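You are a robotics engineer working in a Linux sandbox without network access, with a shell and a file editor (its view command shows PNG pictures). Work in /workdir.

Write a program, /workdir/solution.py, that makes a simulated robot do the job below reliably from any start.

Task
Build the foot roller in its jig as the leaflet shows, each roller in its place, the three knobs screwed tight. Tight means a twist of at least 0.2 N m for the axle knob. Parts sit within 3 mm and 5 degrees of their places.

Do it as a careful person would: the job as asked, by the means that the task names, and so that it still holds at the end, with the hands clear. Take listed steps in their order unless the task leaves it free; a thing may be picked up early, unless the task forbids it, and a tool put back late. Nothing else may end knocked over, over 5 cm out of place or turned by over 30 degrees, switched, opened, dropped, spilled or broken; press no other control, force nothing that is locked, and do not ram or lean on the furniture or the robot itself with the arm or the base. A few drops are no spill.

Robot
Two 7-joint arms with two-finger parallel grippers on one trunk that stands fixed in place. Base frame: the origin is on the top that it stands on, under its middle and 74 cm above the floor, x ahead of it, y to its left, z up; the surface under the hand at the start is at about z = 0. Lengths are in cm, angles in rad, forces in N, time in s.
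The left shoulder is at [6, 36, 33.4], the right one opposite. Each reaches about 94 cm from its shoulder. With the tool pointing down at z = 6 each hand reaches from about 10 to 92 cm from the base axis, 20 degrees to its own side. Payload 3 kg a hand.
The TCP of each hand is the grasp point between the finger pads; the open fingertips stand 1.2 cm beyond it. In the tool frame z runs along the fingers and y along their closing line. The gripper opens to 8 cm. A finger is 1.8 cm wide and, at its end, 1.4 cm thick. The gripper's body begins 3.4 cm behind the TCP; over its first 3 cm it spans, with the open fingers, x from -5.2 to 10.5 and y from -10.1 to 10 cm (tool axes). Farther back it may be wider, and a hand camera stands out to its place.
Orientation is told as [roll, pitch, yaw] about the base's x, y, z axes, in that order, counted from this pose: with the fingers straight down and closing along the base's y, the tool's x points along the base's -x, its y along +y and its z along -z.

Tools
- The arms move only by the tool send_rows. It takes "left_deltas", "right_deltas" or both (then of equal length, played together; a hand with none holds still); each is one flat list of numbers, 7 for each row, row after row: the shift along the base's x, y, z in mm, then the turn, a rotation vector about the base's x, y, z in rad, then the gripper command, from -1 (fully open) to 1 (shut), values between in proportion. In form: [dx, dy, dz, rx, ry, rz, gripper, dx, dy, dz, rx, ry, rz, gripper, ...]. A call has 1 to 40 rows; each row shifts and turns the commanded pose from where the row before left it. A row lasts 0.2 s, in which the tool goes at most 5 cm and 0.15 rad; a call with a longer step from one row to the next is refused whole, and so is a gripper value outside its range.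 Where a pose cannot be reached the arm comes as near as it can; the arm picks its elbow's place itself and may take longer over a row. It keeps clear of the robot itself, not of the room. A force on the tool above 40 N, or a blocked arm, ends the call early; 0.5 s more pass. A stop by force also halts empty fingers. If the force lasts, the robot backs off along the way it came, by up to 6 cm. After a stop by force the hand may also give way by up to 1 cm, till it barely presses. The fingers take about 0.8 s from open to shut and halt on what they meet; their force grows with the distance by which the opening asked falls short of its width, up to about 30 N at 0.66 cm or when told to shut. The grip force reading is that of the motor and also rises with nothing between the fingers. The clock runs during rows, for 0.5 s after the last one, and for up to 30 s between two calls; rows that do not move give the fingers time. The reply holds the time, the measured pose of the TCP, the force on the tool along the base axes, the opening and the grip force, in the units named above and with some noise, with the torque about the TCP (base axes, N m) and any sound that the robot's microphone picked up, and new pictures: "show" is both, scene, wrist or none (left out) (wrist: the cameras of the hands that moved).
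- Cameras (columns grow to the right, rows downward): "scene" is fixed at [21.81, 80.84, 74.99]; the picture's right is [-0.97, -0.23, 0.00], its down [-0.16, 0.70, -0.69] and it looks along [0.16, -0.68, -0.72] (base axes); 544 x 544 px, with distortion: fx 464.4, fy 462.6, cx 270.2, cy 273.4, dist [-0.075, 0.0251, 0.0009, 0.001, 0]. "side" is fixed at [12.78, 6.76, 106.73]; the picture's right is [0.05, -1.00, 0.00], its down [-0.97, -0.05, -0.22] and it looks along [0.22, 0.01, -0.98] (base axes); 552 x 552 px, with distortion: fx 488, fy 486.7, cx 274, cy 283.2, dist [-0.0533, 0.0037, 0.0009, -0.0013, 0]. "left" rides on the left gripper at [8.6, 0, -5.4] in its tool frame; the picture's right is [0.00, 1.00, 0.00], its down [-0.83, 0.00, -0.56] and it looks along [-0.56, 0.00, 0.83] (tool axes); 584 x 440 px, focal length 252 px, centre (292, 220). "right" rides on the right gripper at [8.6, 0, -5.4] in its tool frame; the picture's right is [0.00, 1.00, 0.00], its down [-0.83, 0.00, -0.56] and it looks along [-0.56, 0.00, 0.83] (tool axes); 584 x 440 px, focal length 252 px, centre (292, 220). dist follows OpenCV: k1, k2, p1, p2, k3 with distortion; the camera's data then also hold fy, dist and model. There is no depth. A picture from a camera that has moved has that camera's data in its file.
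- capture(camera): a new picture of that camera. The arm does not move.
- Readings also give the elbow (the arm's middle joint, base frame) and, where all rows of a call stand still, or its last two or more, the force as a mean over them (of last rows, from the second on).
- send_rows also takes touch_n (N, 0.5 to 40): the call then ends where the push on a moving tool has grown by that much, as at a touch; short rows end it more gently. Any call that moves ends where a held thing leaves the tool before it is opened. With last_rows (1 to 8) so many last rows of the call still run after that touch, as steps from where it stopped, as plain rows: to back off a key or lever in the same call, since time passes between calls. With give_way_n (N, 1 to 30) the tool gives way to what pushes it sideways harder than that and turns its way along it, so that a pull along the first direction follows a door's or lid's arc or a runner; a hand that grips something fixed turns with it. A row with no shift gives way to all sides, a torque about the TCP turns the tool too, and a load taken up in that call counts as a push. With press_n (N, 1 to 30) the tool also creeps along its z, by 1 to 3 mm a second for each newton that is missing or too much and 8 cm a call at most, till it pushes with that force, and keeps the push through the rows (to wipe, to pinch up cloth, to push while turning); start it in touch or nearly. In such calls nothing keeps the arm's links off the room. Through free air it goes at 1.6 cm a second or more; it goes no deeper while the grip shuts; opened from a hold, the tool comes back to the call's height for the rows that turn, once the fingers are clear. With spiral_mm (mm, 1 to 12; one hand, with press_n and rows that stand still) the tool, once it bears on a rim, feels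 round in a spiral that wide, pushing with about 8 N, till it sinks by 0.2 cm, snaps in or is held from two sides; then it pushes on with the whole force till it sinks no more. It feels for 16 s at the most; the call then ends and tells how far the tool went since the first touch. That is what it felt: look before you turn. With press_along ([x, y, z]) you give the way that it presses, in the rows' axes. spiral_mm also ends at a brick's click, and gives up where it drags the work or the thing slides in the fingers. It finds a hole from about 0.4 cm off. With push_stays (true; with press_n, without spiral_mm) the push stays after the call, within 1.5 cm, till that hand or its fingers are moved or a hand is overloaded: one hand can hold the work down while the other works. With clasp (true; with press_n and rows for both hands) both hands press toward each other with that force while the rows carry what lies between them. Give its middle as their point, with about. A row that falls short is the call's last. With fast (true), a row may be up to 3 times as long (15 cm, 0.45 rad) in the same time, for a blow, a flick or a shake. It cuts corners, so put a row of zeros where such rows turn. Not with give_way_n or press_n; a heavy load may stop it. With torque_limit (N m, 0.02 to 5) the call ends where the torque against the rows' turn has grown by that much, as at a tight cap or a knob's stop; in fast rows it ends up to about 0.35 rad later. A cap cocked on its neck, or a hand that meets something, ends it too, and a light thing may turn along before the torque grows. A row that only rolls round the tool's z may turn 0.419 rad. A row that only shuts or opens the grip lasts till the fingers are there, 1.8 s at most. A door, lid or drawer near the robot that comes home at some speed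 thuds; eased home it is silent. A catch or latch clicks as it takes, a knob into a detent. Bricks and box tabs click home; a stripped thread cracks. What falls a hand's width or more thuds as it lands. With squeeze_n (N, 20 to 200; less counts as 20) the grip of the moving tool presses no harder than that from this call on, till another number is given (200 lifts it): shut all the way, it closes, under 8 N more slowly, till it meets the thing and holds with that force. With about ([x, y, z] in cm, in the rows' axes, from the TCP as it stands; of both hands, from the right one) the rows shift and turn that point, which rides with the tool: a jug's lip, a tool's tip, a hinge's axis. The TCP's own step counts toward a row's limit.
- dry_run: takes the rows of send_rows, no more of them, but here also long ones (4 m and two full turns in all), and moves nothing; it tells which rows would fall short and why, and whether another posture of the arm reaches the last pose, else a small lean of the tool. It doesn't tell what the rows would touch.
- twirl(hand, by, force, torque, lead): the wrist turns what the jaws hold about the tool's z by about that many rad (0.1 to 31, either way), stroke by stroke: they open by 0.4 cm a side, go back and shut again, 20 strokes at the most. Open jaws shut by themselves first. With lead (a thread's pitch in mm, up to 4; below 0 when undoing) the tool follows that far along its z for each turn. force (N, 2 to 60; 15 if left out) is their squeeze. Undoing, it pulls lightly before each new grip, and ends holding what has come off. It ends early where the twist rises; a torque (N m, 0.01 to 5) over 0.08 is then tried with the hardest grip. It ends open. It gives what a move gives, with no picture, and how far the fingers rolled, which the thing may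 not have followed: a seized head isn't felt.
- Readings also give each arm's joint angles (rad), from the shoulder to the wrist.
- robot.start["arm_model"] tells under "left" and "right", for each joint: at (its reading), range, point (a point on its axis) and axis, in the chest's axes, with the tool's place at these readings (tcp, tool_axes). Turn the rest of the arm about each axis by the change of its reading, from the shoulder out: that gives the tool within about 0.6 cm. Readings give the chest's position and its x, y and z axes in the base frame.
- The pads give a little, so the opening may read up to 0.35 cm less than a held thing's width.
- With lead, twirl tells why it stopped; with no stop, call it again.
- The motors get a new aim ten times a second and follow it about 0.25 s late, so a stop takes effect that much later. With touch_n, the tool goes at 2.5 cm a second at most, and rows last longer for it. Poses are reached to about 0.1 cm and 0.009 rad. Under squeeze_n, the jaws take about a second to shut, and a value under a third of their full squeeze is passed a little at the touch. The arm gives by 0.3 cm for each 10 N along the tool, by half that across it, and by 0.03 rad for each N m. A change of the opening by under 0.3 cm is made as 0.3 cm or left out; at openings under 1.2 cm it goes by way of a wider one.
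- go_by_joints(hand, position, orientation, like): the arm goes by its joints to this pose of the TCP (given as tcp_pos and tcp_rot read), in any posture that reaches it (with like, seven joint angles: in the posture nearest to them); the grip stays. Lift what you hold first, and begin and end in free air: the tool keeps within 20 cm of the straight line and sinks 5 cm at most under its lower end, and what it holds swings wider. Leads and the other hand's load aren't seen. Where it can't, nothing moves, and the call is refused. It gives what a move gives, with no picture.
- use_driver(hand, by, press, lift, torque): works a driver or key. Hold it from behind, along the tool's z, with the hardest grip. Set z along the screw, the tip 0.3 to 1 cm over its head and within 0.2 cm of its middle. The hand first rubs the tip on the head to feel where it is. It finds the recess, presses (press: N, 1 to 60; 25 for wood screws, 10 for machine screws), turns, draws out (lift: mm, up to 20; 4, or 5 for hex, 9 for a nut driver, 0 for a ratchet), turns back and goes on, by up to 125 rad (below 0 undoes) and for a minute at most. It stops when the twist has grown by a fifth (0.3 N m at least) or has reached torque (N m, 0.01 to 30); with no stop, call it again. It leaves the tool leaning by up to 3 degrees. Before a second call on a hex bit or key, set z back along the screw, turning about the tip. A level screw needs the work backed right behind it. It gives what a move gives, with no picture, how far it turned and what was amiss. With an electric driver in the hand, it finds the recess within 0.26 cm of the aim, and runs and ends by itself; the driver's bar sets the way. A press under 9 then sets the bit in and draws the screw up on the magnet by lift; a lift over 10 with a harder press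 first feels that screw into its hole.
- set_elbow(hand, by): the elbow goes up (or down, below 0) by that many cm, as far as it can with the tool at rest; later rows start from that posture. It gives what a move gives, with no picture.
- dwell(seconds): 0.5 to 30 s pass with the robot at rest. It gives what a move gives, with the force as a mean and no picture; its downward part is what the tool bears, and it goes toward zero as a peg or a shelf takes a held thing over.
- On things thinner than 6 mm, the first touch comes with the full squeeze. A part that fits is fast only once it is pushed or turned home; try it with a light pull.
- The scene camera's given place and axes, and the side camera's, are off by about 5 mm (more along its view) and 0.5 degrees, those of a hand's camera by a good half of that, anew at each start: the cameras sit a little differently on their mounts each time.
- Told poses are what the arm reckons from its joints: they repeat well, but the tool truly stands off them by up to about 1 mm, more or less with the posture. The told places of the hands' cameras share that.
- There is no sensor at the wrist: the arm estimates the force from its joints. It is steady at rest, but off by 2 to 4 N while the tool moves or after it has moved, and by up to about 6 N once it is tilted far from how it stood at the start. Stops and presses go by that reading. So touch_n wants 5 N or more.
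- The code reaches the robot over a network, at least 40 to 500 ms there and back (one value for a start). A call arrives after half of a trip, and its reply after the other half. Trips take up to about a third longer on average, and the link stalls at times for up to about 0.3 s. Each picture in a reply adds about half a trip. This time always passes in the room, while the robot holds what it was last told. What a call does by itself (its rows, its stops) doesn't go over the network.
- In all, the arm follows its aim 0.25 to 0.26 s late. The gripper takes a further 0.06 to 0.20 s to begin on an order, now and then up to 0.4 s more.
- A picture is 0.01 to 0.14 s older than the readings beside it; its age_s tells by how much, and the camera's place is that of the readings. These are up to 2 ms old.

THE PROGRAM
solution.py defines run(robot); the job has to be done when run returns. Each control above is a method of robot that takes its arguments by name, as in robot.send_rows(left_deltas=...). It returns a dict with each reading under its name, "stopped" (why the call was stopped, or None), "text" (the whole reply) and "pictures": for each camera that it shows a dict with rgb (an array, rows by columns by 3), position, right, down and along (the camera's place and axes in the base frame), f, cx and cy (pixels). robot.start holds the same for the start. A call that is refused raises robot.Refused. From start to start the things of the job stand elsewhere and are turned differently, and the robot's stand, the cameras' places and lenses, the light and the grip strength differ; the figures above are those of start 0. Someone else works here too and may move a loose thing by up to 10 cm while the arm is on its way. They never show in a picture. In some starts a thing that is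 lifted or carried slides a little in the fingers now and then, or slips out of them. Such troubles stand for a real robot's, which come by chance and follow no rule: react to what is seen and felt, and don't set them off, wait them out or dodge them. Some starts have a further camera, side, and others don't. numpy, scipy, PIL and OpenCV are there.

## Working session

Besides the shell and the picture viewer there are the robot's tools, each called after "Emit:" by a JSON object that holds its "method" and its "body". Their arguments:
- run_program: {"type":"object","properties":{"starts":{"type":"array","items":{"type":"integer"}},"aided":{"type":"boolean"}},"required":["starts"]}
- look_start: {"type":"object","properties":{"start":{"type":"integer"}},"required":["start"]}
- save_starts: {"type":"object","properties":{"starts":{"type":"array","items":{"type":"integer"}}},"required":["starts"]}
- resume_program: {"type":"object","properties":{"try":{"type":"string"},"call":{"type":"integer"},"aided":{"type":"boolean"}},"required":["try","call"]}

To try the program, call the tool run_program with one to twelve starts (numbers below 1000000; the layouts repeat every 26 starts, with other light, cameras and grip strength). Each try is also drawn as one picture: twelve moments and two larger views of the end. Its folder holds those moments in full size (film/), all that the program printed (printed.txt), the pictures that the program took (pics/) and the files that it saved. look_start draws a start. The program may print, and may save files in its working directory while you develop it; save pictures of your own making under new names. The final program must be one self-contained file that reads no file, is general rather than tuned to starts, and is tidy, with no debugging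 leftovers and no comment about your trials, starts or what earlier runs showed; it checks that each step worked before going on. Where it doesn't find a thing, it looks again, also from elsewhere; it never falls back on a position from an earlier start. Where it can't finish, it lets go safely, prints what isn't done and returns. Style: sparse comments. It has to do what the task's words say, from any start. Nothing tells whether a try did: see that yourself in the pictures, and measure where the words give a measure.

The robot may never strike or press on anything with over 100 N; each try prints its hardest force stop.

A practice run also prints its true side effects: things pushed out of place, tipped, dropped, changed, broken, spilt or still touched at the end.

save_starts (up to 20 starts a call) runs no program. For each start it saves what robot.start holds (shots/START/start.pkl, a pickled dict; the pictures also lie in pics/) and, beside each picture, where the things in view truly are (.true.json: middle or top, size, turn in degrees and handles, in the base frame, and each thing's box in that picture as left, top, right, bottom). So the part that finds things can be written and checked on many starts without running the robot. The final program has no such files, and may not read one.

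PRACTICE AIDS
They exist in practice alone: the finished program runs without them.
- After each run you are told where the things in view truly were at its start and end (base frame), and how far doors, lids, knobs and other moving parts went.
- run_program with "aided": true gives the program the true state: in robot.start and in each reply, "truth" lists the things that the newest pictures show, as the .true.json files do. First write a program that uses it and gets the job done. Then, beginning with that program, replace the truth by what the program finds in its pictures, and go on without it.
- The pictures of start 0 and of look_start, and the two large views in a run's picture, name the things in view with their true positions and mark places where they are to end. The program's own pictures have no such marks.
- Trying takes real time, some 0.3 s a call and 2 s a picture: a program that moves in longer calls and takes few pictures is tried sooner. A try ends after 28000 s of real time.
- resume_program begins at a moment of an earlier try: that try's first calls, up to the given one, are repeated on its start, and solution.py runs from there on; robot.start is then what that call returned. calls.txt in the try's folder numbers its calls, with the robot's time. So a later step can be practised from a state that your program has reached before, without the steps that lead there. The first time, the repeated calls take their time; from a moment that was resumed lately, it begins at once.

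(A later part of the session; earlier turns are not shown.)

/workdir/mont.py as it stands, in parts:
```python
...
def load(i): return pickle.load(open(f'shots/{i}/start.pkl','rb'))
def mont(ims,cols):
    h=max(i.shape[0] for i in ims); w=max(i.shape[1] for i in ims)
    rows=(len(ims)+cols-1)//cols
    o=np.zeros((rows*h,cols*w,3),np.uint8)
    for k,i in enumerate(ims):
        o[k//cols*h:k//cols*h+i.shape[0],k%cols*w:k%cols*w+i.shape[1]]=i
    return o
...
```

View /workdir/v/a.png

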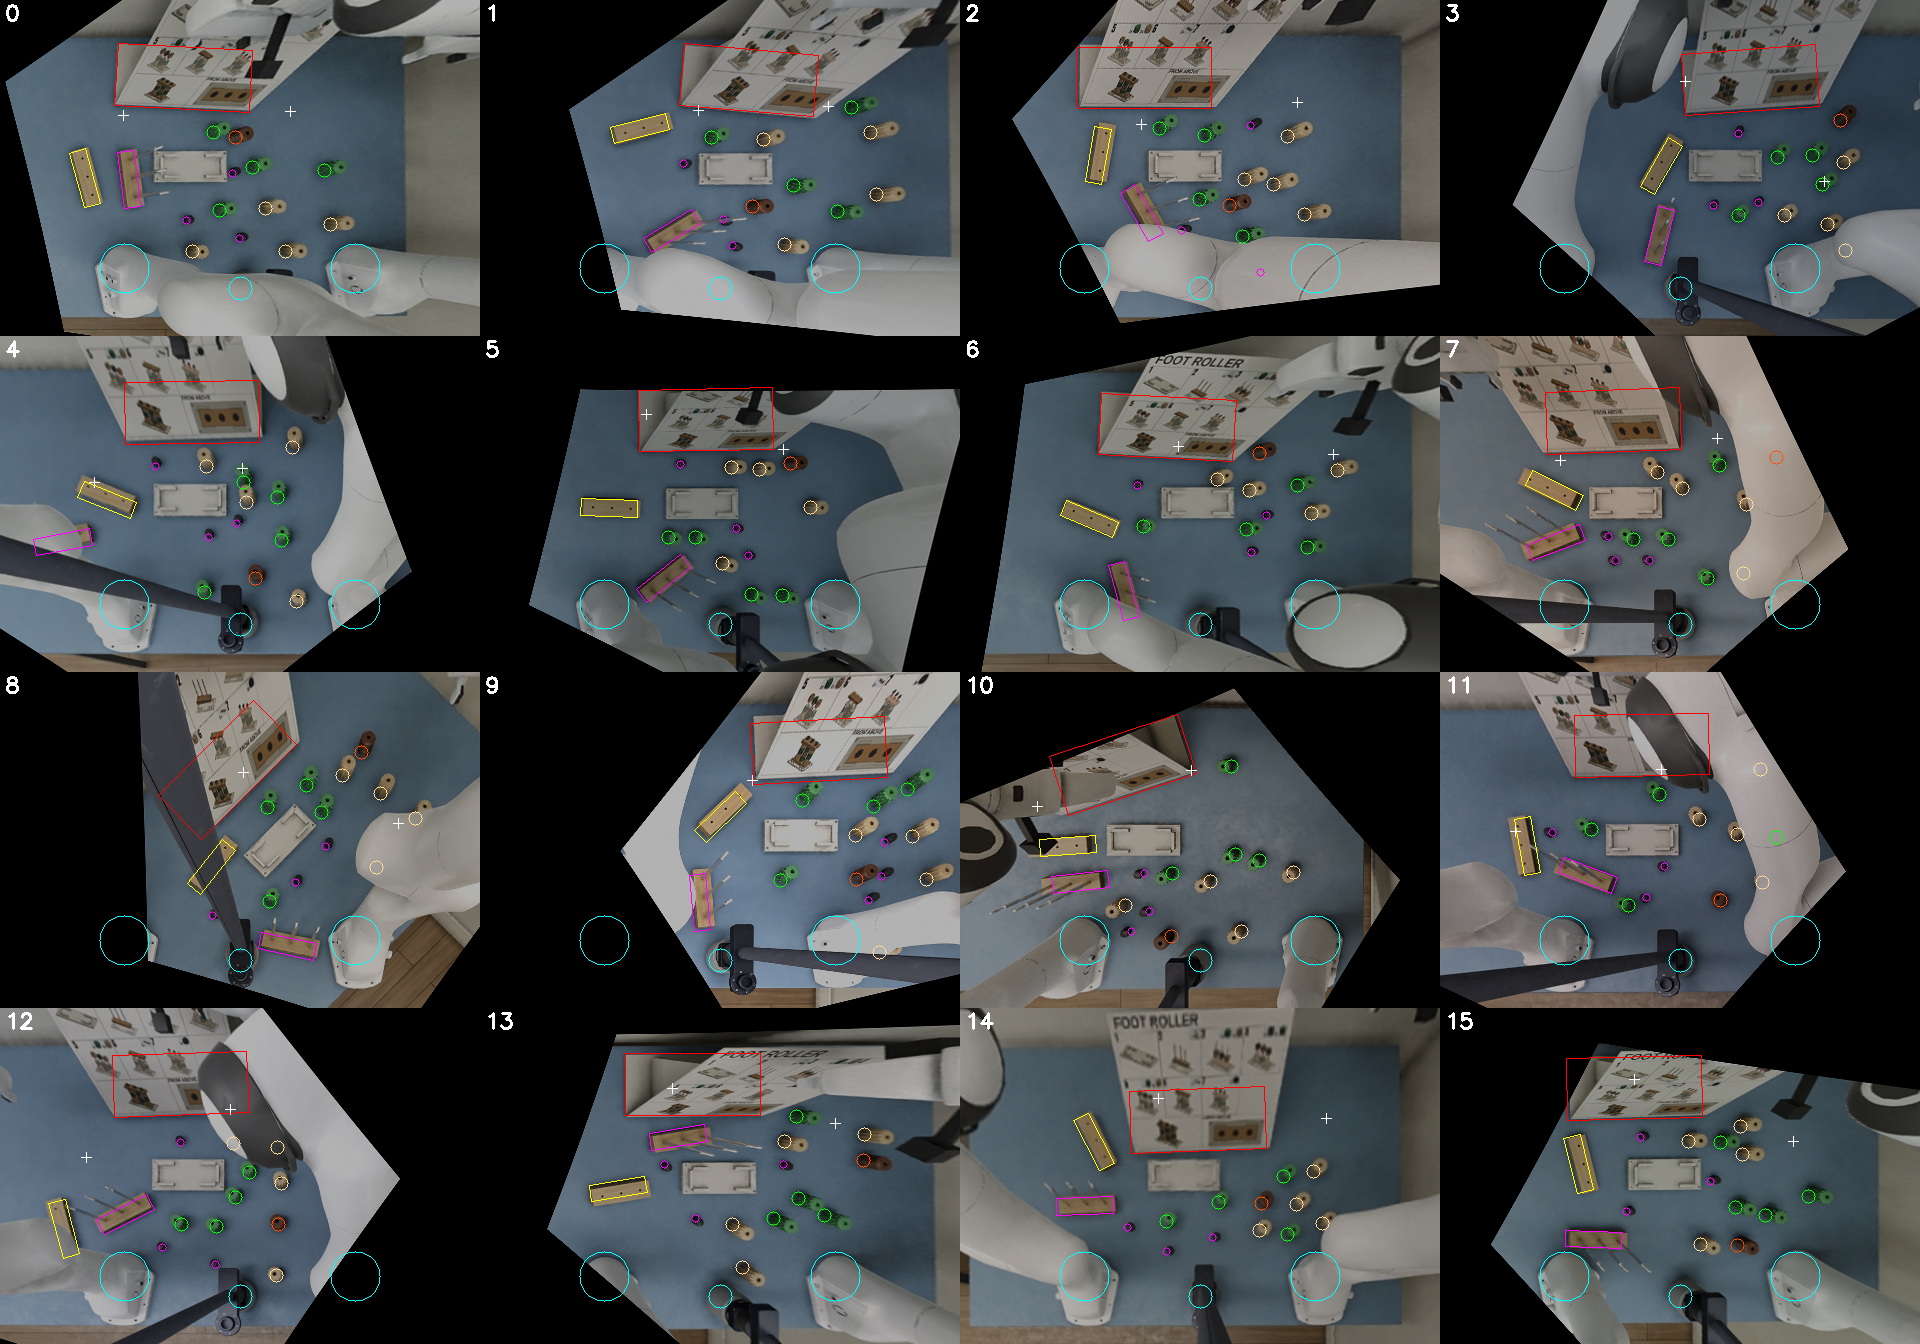

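View /workdir/v/b.png

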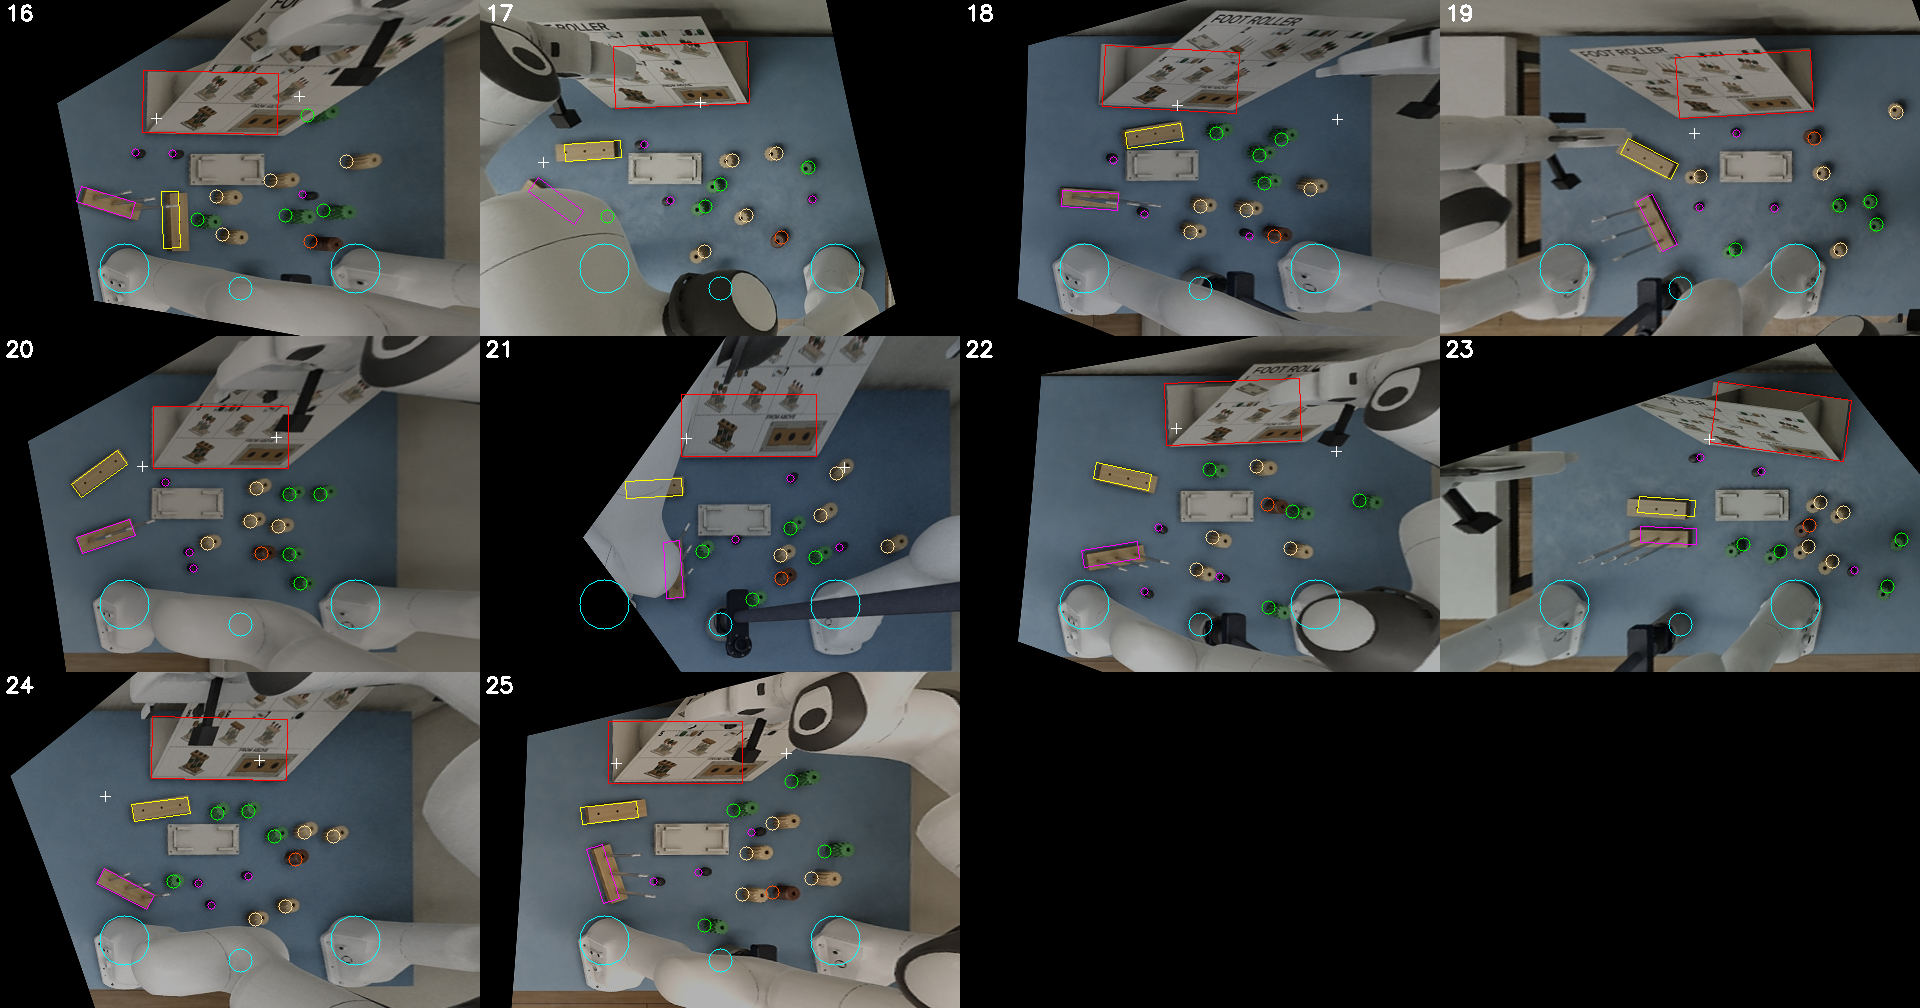

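```bash
cd /workdir; cat > base.py <<'E'
import numpy as np, time, pickle, os
from scipy.spatial.transform import Rotation as Rot
R0=np.diag([-1.,1,-1])
def rpy(r): return Rot.from_euler('xyz',r).as_matrix()@R0
def down(yaw,tilt=0): return Rot.from_euler('z',yaw).as_matrix()@R0@Rot.from_euler('y',tilt).as_matrix()
class B:
    def __init__(s,robot):
        s.r=robot; s.last=robot.start; s.g={'left':-1,'right':-1}; s.log=[]
    def pose(s,h): return np.array(s.last[h+'_tcp_pos']),rpy(s.last[h+'_tcp_rot'])
    def rows(s,h,p,R,step=4,rs=.12,n=None):
        p0,Ra=s.pose(h); R=Ra if R is None else R
        rv=Rot.from_matrix(R@Ra.T).as_rotvec(); d=np.array(p)-p0
        n=n or int(max(1,np.ceil(np.linalg.norm(d)/step),np.ceil(np.linalg.norm(rv)/rs)))
        return [float(x) for x in [*(d*10/n),*(rv/n),s.g[h]]]*n
    def call(s,name,**k):
        t=time.time(); r=getattr(s.r,name)(**k)
        if 't' in r: s.last=r
        s.log.append((name,k,r)); return r
    def go(s,h,p,R=None,step=4,rs=.12,n=None,v=True,**k):
        r=s.call('send_rows',**{h+'_deltas':s.rows(h,p,R,step,rs,n)},**k)
        if v: s.say(h,'go '+str(np.round(p,2)))
        return r
    def say(s,h,m=''):
        r=s.last
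        print(m,'t',r['t'],r[h+'_tcp_pos'],r[h+'_tcp_rot'],'F',r[h+'_ft_force'],'M',r[h+'_moment'],'gap',r[h+'_finger_gap'],r[h+'_finger_force'],r['stopped'])
    def grip(s,h,g,**k):
        s.g[h]=g; r=s.call('send_rows',**{h+'_deltas':[0,0,0,0,0,0,g]},**k); s.say(h,'grip'); return r
    def cap(s,c): return s.call('capture',camera=c)
    def save(s): pickle.dump((s.r.start,s.log),open('log.pkl','wb'))
E
cat > solution.py <<'E'
import sys,os
print(os.getcwd(),os.listdir('.'),os.path.exists('/workdir/base.py'),os.cpu_count())
E
cat base.py >> solution.py; cat >> solution.py <<'E'
def run(robot):
    b=B(robot);h='left'
    print([m for m in dir(robot) if not m.startswith('_')])
    t=time.time()
    r=b.go(h,[40,36,36],down(0)); print(r['text']); print(list(r), time.time()-t)
    r=b.cap('left'); print(r['text'],list(r), time.time()-t)
    r=b.go(h,[40,14,30],down(0)); b.cap(h)
    b.go(h,[40,14,10],down(0)); b.cap(h)
    b.go(h,[40,14,22],down(0))
    b.go(h,[38,14,22],down(np.pi/2)); b.cap(h)
    b.go(h,[38,14,22],down(0)); 
    b.go(h,[38,14,22],down(-np.pi/2)); b.cap(h)
    b.go(h,[33.8,34.6,22],down(-np.pi/2)); b.cap(h)
    b.go(h,[33.8,34.6,18],down(-np.pi/2)); b.cap(h)
    b.go(h,[33.8,34.6,18],down(0)); b.cap(h)
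    b.go(h,[34.3,48.4,20],down(0));
    b.go(h,[34.3,52,20],down(np.pi/2));
    b.go(h,[34.3,52,5],down(np.pi/2)); b.cap(h)
    b.go(h,[34.3,52,22],down(np.pi/2));
    b.go(h,[24.3,6.3,22],down(0));
    b.go(h,[24.3,6.3,8],down(0)); b.cap(h)
    b.go(h,[24.3,6.3,2.6],down(0)); b.cap(h)
    b.grip(h,1); b.cap(h)
    b.grip(h,-1)
    b.go(h,[24.3,6.3,12],down(0));
    b.go(h,[15.6,0.1,12],down(-1.2));
    b.go(h,[21,16.7,12],down(-1.2));
    b.go(h,[21,16.7,4],down(-1.2)); b.cap(h)
    b.go(h,[21,16.7,22],down(-1.2));
    r=robot.dry_run(left_deltas=b.rows(h,[5,-20,3],down(-1.2),n=4));print(r)
    r=robot.dry_run(left_deltas=b.rows(h,[35,-20,3],down(-1.2),n=1));print(r)
    r=robot.dry_run(left_deltas=b.rows(h,[15,36,3],down(0),n=1));print(r)
    r=robot.dry_run(left_deltas=b.rows(h,[21,16.7,22],down(1.9),n=8));print(r)
    print(time.time()-t)
    b.save()
E
```

```text
(no output)
```

Emit:
{"method": "run_program", "body": {"starts": [0], "aided": true}}

```text
start 0: the program ran to its end; ended at 60 s after 41 calls; force stops 0; side effects: none; picture: runs/003_start0/film.png
truly, at the start (base frame, cm): axle board middle [33.8, 34.6, 7.5], turned -173.0 degrees; side board middle [34.3, 48.4, 0.8], turned 15.0 degrees; fluted roller middle [24.9, -8.1, 1.8], turned 139.0 degrees; studded roller middle [36.6, -26.4, 1.8], turned 96.0 degrees; fluted roller middle [19.8, -28.3, 1.8], turned 54.0 degrees; studded roller middle [37.7, -4.0, 1.8], turned 166.0 degrees; ridged roller middle [46.9, 1.3, 1.8], turned -2.0 degrees; studded roller middle [24.3, 6.3, 1.8], turned 34.0 degrees; fluted roller middle [11.4, 15.0, 1.8], turned 180.0 degrees; studded roller middle [48.5, 8.2, 1.8], turned 161.0 degrees; fluted roller middle [11.5, -14.3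, 1.8], turned 163.0 degrees; axle knob middle [15.6, 0.1, 0.9], turned -144.0 degrees; axle knob middle [21.0, 16.7, 0.9], turned -109.0 degrees; axle knob middle [35.9, 2.2, 0.9], turned 163.0 degrees; foot roller leaflet middle [65.6, 17.6, 13.3], turned -93.0 degrees
truly, at the end (base frame, cm): axle board middle [33.8, 34.6, 7.5], turned -173.0 degrees; side board middle [34.3, 48.4, 0.8], turned 15.0 degrees; fluted roller middle [24.9, -8.1, 1.8], turned 139.0 degrees; studded roller middle [36.6, -26.4, 1.8], turned 96.0 degrees; fluted roller middle [19.8, -28.3, 1.8], turned 54.0 degrees; studded roller middle [37.7, -4.0, 1.8], turned 166.0 degrees; ridged roller middle [46.9, 1.3, 1.8], turned -2.0 degrees; studded roller middle [24.3, 6.3, 1.8], turned 34.0 degrees; fluted roller middle [11.4, 15.0, 1.8], turned 180.0 degrees; studded roller middle [48.5, 8.2, 1.8], turned 161.0 degrees; fluted roller middle [11.5, -14.3, 1.8], turned 163.0 degrees; axle knob middle [15.6, 0.1, 0.9], turned -144.0 degrees; axle knob middle [21.0, 16.7, 0.9], turned -109.0 degrees; axle knob middle [35.9, 2.2, 0.9], turned 163.0 degrees; foot roller leaflet middle [65.6, 17.6, 13.3], turned -93.0 degrees
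.3, 26.5], 'yaw': -93.0, 'tilt': 0, 'foot_top_z': [0.0, 26.5]}], 'pictures': {}}
{'stopped': None, 'text': "left hand would fall short: row 1, 2, 3, 4, 5, 6, 7, 8 (row 1: the arm would meet the robot's body; short by 1.4 cm and 0.384 rad; another posture of the arm reaches the last pose)", 'left hand would fall short': "row 1, 2, 3, 4, 5, 6, 7, 8 (row 1: the arm would meet the robot's body; short by 1.4 cm and 0.384 rad; another posture of the arm reaches the last pose)", 'truth': [{'name': 'axle board', 'centre': [33.8, 34.6, 7.5], 'size': [17.6, 5.2, 15.0], 'yaw': -173.0, 'tilt': 0, 'foot_top_z': [0.0, 15.1]}, {'name': 'side board', 'centre': [34.3, 48.4, 0.8], 'size': [17.6, 5.2, 1.6], 'yaw': 15.0, 'tilt': 0, 'foot_top_z': [0.0, 1.6]}, {'name': 'fluted roller', 'centre': [24.9, -8.1, 1.8], 'size': [4.4, 4.4, 3.6], 'yaw': 139.0, 'tilt': 0, 'foot_top_z': [0.0, 3.6]}, {'name': 'studded roller', 'centre': [36.6, -26.4, 1.8], 'size': [4.4, 4.4, 3.6], 'yaw': 96.0, 'tilt': 0, 'foot_top_z': [0.0, 3.6]}, {'name': 'fluted roller', 'centre': [19.8, -28.3, 1.8], 'size': [4.4, 4.4, 3.6], 'yaw': 54.0, 'tilt': 0, 'foot_top_z': [0.0, 3.6]}, {'name': 'studded roller', 'centre': [37.7, -4.0, 1.8], 'size': [4.4, 4.4, 3.6], 'yaw': 166.0, 'tilt': 0, 'foot_top_z': [0.0, 3.6]}, {'name': 'ridged roller', 'centre': [46.9, 1.3, 1.8], 'size': [4.4, 4.4, 3.6], 'yaw': -2.0, 'tilt': 0, 'foot_top_z': [0.0, 3.6]}, {'name': 'studded roller', 'centre': [24.3, 6.3, 1.8], 'size': [4.4, 4.4, 3.6], 'yaw': 34.0, 'tilt': 0, 'foot_top_z': [0.0, 3.6]}, {'name': 'fluted roller', 'centre': [11.4, 15.0, 1.8], 'size': [4.4, 4.4, 3.6], 'yaw': 180.0, 'tilt': 0, 'foot_top_z': [0.0, 3.6]}, {'name': 'studded roller', 'centre': [48.5, 8.2, 1.8], 'size': [4.4, 4.4, 3.6], 'yaw': 161.0, 'tilt': 0, 'foot_top_z': [0.0, 3.6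]}, {'name': 'fluted roller', 'centre': [11.5, -14.3, 1.8], 'size': [4.4, 4.4, 3.6], 'yaw': 163.0, 'tilt': 0, 'foot_top_z': [0.0, 3.6]}, {'name': 'axle knob', 'centre': [15.6, 0.1, 0.9], 'size': [2.8, 2.8, 1.7], 'yaw': -144.0, 'tilt': 0, 'foot_top_z': [0.0, 1.7]}, {'name': 'axle knob', 'centre': [21.0, 16.7, 0.9], 'size': [2.8, 2.8, 1.7], 'yaw': -109.0, 'tilt': 0, 'foot_top_z': [0.0, 1.7]}, {'name': 'axle knob', 'centre': [35.9, 2.2, 0.9], 'size': [2.8, 2.8, 1.7], 'yaw': 163.0, 'tilt': 0, 'foot_top_z': [0.0, 1.7]}, {'name': 'foot roller leaflet', 'centre': [65.6, 17.6, 13.3], 'size': [42.0, 19.3, 26.5], 'yaw': -93.0, 'tilt': 0, 'foot_top_z': [0.0, 26.5]}], 'pictures': {}}
40.330859422683716
```

```bash
cd /workdir; ls runs/003_start0 runs/003_start0/pics; cut -c1-420 runs/003_start0/printed.txt; head -8 runs/003_start0/calls.txt | cut -c1-200
```

```text
runs/003_start0:
calls.txt
film
film.png
log.pkl
pics
printed.txt
solution.py

runs/003_start0/pics:
000_left.json
000_left.png
000_right.json
000_right.png
000_scene.json
000_scene.png
000_side.json
000_side.png
002_left.json
002_left.png
004_left.json
004_left.png
007_left.json
007_left.png
011_left.json
011_left.png
015_left.json
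015_left.png
017_left.json
017_left.png
019_left.json
019_left.png
022_left.json
022_left.png
027_left.json
027_left.png
032_left.json
032_left.png
034_left.json
034_left.png
037_left.json
037_left.png
044_left.json
044_left.png
/workdir/runs/003_start0 ['.link', 'solution.py', 'printed.txt', 'pics'] True 2
['Refused', 'start']
go [40 36 36] t 1.5 [40.0, 36.01, 36.0] [0.0, -0.004, 0.0] F [-0.5, -0.4, 0.2] M [0.22, -0.15, -0.01] gap 8.0 0.1 None
t: 1.5
left_tcp_pos: [40.0, 36.01, 36.0]
left_tcp_rot: [0.0, -0.004, 0.0]
left_ft_force: [-0.5, -0.4, 0.2]
left_moment: [0.22, -0.15, -0.01]
left_finger_gap: 8.0
left_finger_force: 0.1
left_joint angles: [-0.005, -0.686, 0.005, 2.632, 0.003, 1.19, -0.003]
left_elbow: [-7.61, 35.89, 63.1]
right_tcp_pos: [55.31, -15.67, 24.63]
right_tcp_rot: [0.0, 0.0, 0.0]
right_ft_force: [-0.1, 0.6, 0.6]
right_moment: [-0.04, -0.03, -0.01]
right_finger_gap: 8.0
right_finger_force: 0.2
right_joint angles: [0.298, 0.063, 0.093, 2.227, -0.007, 0.852, 0.396]
right_elbow: [15.49, -32.31, 64.4]
left joints allow a turn about the tool's z of: [4.712, -3.142]
chest position: [0.02, -0.0, 33.39]
chest axes: [[1.0, 0.0001, 0.0], [-0.0001, 1.0, 0.0], [0.0, 0.0, 1.0]]
['stopped', 'text', 't', 'left_tcp_pos', 'left_tcp_rot', 'left_ft_force', 'left_moment', 'left_finger_gap', 'left_finger_force', 'left_joint angles', 'left_elbow', 'right_tcp_pos', 'right_tcp_rot', 'right_ft_force', 'right_moment', 'right_finger_gap', 'right_finger_force', 'right_joint angles', 'right_elbow', "left joints allow a turn about the tool's z of", 'chest position', 'chest axes', 'truth', 'pictures'] 0.8554
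taken ['stopped', 'text', 'taken', 'truth', 'pictures'] 1.365506887435913
go [40 14 30] t 3.9 [40.0, 13.93, 29.99] [0.004, 0.002, 0.0] F [-0.5, 0.8, 0.8] M [0.14, 0.13, -0.05] gap 8.0 0.1 None
go [40 14 10] t 6.0 [39.97, 13.98, 9.96] [-0.006, 0.005, 0.002] F [-0.9, 0.9, -0.6] M [0.15, -0.14, 0.11] gap 8.0 0.1 None
go [40 14 22] t 8.0 [39.98, 14.04, 22.01] [0.0, 0.003, 0.0] F [-0.7, 0.5, -0.6] M [0.11, -0.23, -0.15] gap 8.0 0.0 None
go [38 14 22] t 11.6 [38.1, 14.06, 22.03] [0.002, -0.008, 1.569] F [-0.8, 1.1, 2.1] M [0.17, -0.12, -0.04] gap 8.0 0.0 None
go [38 14 22] t 15.5 [37.92, 14.0, 22.05] [0.004, 0.002, 0.002] F [-1.2, -0.3, -0.5] M [0.11, -0.22, -0.05] gap 8.0 0.0 None
go [38 14 22] t 19.1 [38.08, 14.02, 22.03] [-0.007, 0.004, -1.576] F [-1.9, 0.3, -0.3] M [0.11, -0.33, 0.05] gap 8.0 0.1 None
go [33.8 34.6 22. ] t 21.6 [33.85, 34.62, 21.97] [0.004, -0.004, -1.567] F [-1.9, 0.1, 1.1] M [0.13, -0.48, 0.03] gap 8.0 0.0 None
go [33.8 34.6 18. ] t 23.3 [33.77, 34.53, 17.94] [0.004, 0.0, -1.567] F [0.1, 1.9, -0.8] M [0.0, 0.22, 0.09] gap 8.0 0.1 None
go [33.8 34.6 18. ] t 27.3 [33.78, 34.67, 18.01] [0.0, 0.0, -0.005] F [-1.3, -0.6, -0.9] M [0.2, -0.09, -0.01] gap 8.0 0.1 None
go [34.3 48.4 20. ] t 29.2 [34.26, 48.5, 19.99] [-0.005, 0.0, -0.002] F [0.5, -0.8, 1.5] M [0.39, -0.08, -0.22] gap 8.0 0.1 None
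go [34.3 52.  20. ] t 32.8 [34.25, 51.96, 20.01] [0.0, 0.002, 1.578] F [-0.5, 1.5, -0.5] M [-0.1, -0.19, 0.01] gap 8.0 0.0 None
go [34.3 52.   5. ] t 35.1 [34.37, 52.04, 5.02] [0.0, 0.0, 1.565] F [-1.2, -0.1, 0.2] M [0.3, -0.18, 0.16] gap 8.0 0.0 None
go [34.3 52.  22. ] t 37.5 [34.25, 51.93, 22.01] [0.0, -0.003, 1.567] F [1.1, 1.0, -1.1] M [0.11, 0.11, -0.04] gap 8.0 0.0 None
go [24.3  6.3 22. ] t 41.3 [24.3, 6.26, 21.94] [0.002, 0.002, 0.005] F [0.5, 0.2, -1.4] M [0.18, 0.1, 0.06] gap 8.0 0.1 None
go [24.3  6.3  8. ] t 43.0 [24.36, 6.37, 8.03] [0.002, 0.003, 0.0] F [-0.5, 0.4, 1.3] M [0.25, -0.09, 0.14] gap 8.0 0.0 None
go [24.3  6.3  2.6] t 44.6 [24.24, 6.25, 2.58] [-0.002, -0.004, 0.0] F [-0.3, 0.4, 0.9] M [0.29, -0.1, 0.04] gap 8.0 0.1 None
grip t 46.9 [24.24, 6.28, 2.6] [-0.002, -0.004, 0.0] F [-0.4, 0.2, 0.9] M [0.33, -0.12, 0.05] gap 4.38 30.1 None
grip t 48.7 [24.24, 6.28, 2.6] [-0.002, -0.004, 0.0] F [-0.4, 0.2, 0.9] M [0.33, -0.1, 0.04] gap 8.0 0.0 None
go [24.3  6.3 12. ] t 50.1 [24.34, 6.35, 12.06] [-0.002, -0.004, 0.0] F [0.0, 1.2, -0.3] M [0.14, -0.02, -0.04] gap 8.0 0.2 None
go [15.6  0.1 12. ] t 53.1 [15.68, 0.04, 11.9] [0.005, 0.005, -1.197] F [-0.3, -0.2, -1.9] M [0.53, 0.12, -0.08] gap 8.0 0.1 None
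go [21.  16.7 12. ] t 56.0 [19.27, 11.45, 11.97] [0.002, 0.0, -1.204] F [-1.8, 0.1, 1.0] M [0.15, -0.22, -0.02] gap 8.0 0.1 None
go [21.  16.7  4. ] t 57.0 [19.28, 11.42, 11.97] [0.003, 0.002, -1.203] F [-1.7, -0.1, 1.1] M [0.15, -0.22, 0.0] gap 8.0 0.1 None
go [21.  16.7 22. ] t 58.5 [19.32, 11.5, 12.2] [0.003, 0.002, -1.203] F [-1.4, 0.2, 0.6] M [0.07, -0.15, -0.14] gap 8.0 0.0 None
{'stopped': None, 'text': "left hand would fall short: row 2 (row 2: the arm would meet the robot's body; short by 4.1 cm and 0.0 rad; no clear posture reaches the last pose from here; it does with the tool turned by [-0.087, 0.244, 0.0] rad about the base axes)", 'left hand would fall short': "row 2 (row 2: the arm would meet the robot's body; short by 4.1 cm and 0.0 rad; no clear posture reaches the last pose from 
{'stopped': None, 'text': 'left hand would fall short: row 1 (row 1: joint 1, 2 at its end (1 is at the shoulder); short by 11.0 cm and 0.0 rad; another posture of the arm reaches the last pose)', 'left hand would fall short': 'row 1 (row 1: joint 1, 2 at its end (1 is at the shoulder); short by 11.0 cm and 0.0 rad; another posture of the arm reaches the last pose)', 'truth': [{'name': 'axle board', 'centre': [33.8, 
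{'stopped': None, 'text': "left hand would fall short: row 1 (row 1: the arm would meet the robot's body; short by 26.5 cm and 1.204 rad; no clear posture reaches the last pose from here)", 'left hand would fall short': "row 1 (row 1: the arm would meet the robot's body; short by 26.5 cm and 1.204 rad; no clear posture reaches the last pose from here)", 'truth': [{'name': 'axle board', 'centre': [33.8, 34.6, 7.5], 's
{'stopped': None, 'text': "left hand would fall short: row 1, 2, 3, 4, 5, 6, 7, 8 (row 1: the arm would meet the robot's body; short by 1.4 cm and 0.384 rad; another posture of the arm reaches the last pose)", 'left hand would fall short': "row 1, 2, 3, 4, 5, 6, 7, 8 (row 1: the arm would meet the robot's body; short by 1.4 cm and 0.384 rad; another posture of the arm reaches the last pose)", 'truth': [{'name': 'axle
40.330859422683716
1 1.5 s send_rows
2 1.8 s capture
3 3.9 s send_rows
4 4.1 s capture
5 6.0 s send_rows
6 6.3 s capture
7 8.0 s send_rows
8 11.6 s send_rows
```

```bash
cd /workdir; cat >> mont.py <<'E'
def pic(run,n,cam='left'):
    p=json.load(open(f'runs/{run}/pics/{n:03d}_{cam}.json'))
    for k in('position','right','down','along'): p[k]=np.array(p[k])
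    p['rgb']=cv2.imread(f'runs/{run}/pics/{n:03d}_{cam}.png')[:,:,::-1].copy(); return p
E
python3 -c "
from mont import *
ims=[pic('003_start0',n)['rgb'] for n in (2,4,7,11,15,17,19,22,27,32,34,37)]
save('v/a.png',mont(ims,3))
"; grep -o "'text': \"[^\"]*\"" runs/003_start0/printed.txt
```

```text
'text': "left hand would fall short: row 2 (row 2: the arm would meet the robot's body; short by 4.1 cm and 0.0 rad; no clear posture reaches the last pose from here; it does with the tool turned by [-0.087, 0.244, 0.0] rad about the base axes)"
'text': "left hand would fall short: row 1 (row 1: the arm would meet the robot's body; short by 26.5 cm and 1.204 rad; no clear posture reaches the last pose from here)"
'text': "left hand would fall short: row 1, 2, 3, 4, 5, 6, 7, 8 (row 1: the arm would meet the robot's body; short by 1.4 cm and 0.384 rad; another posture of the arm reaches the last pose)"
```

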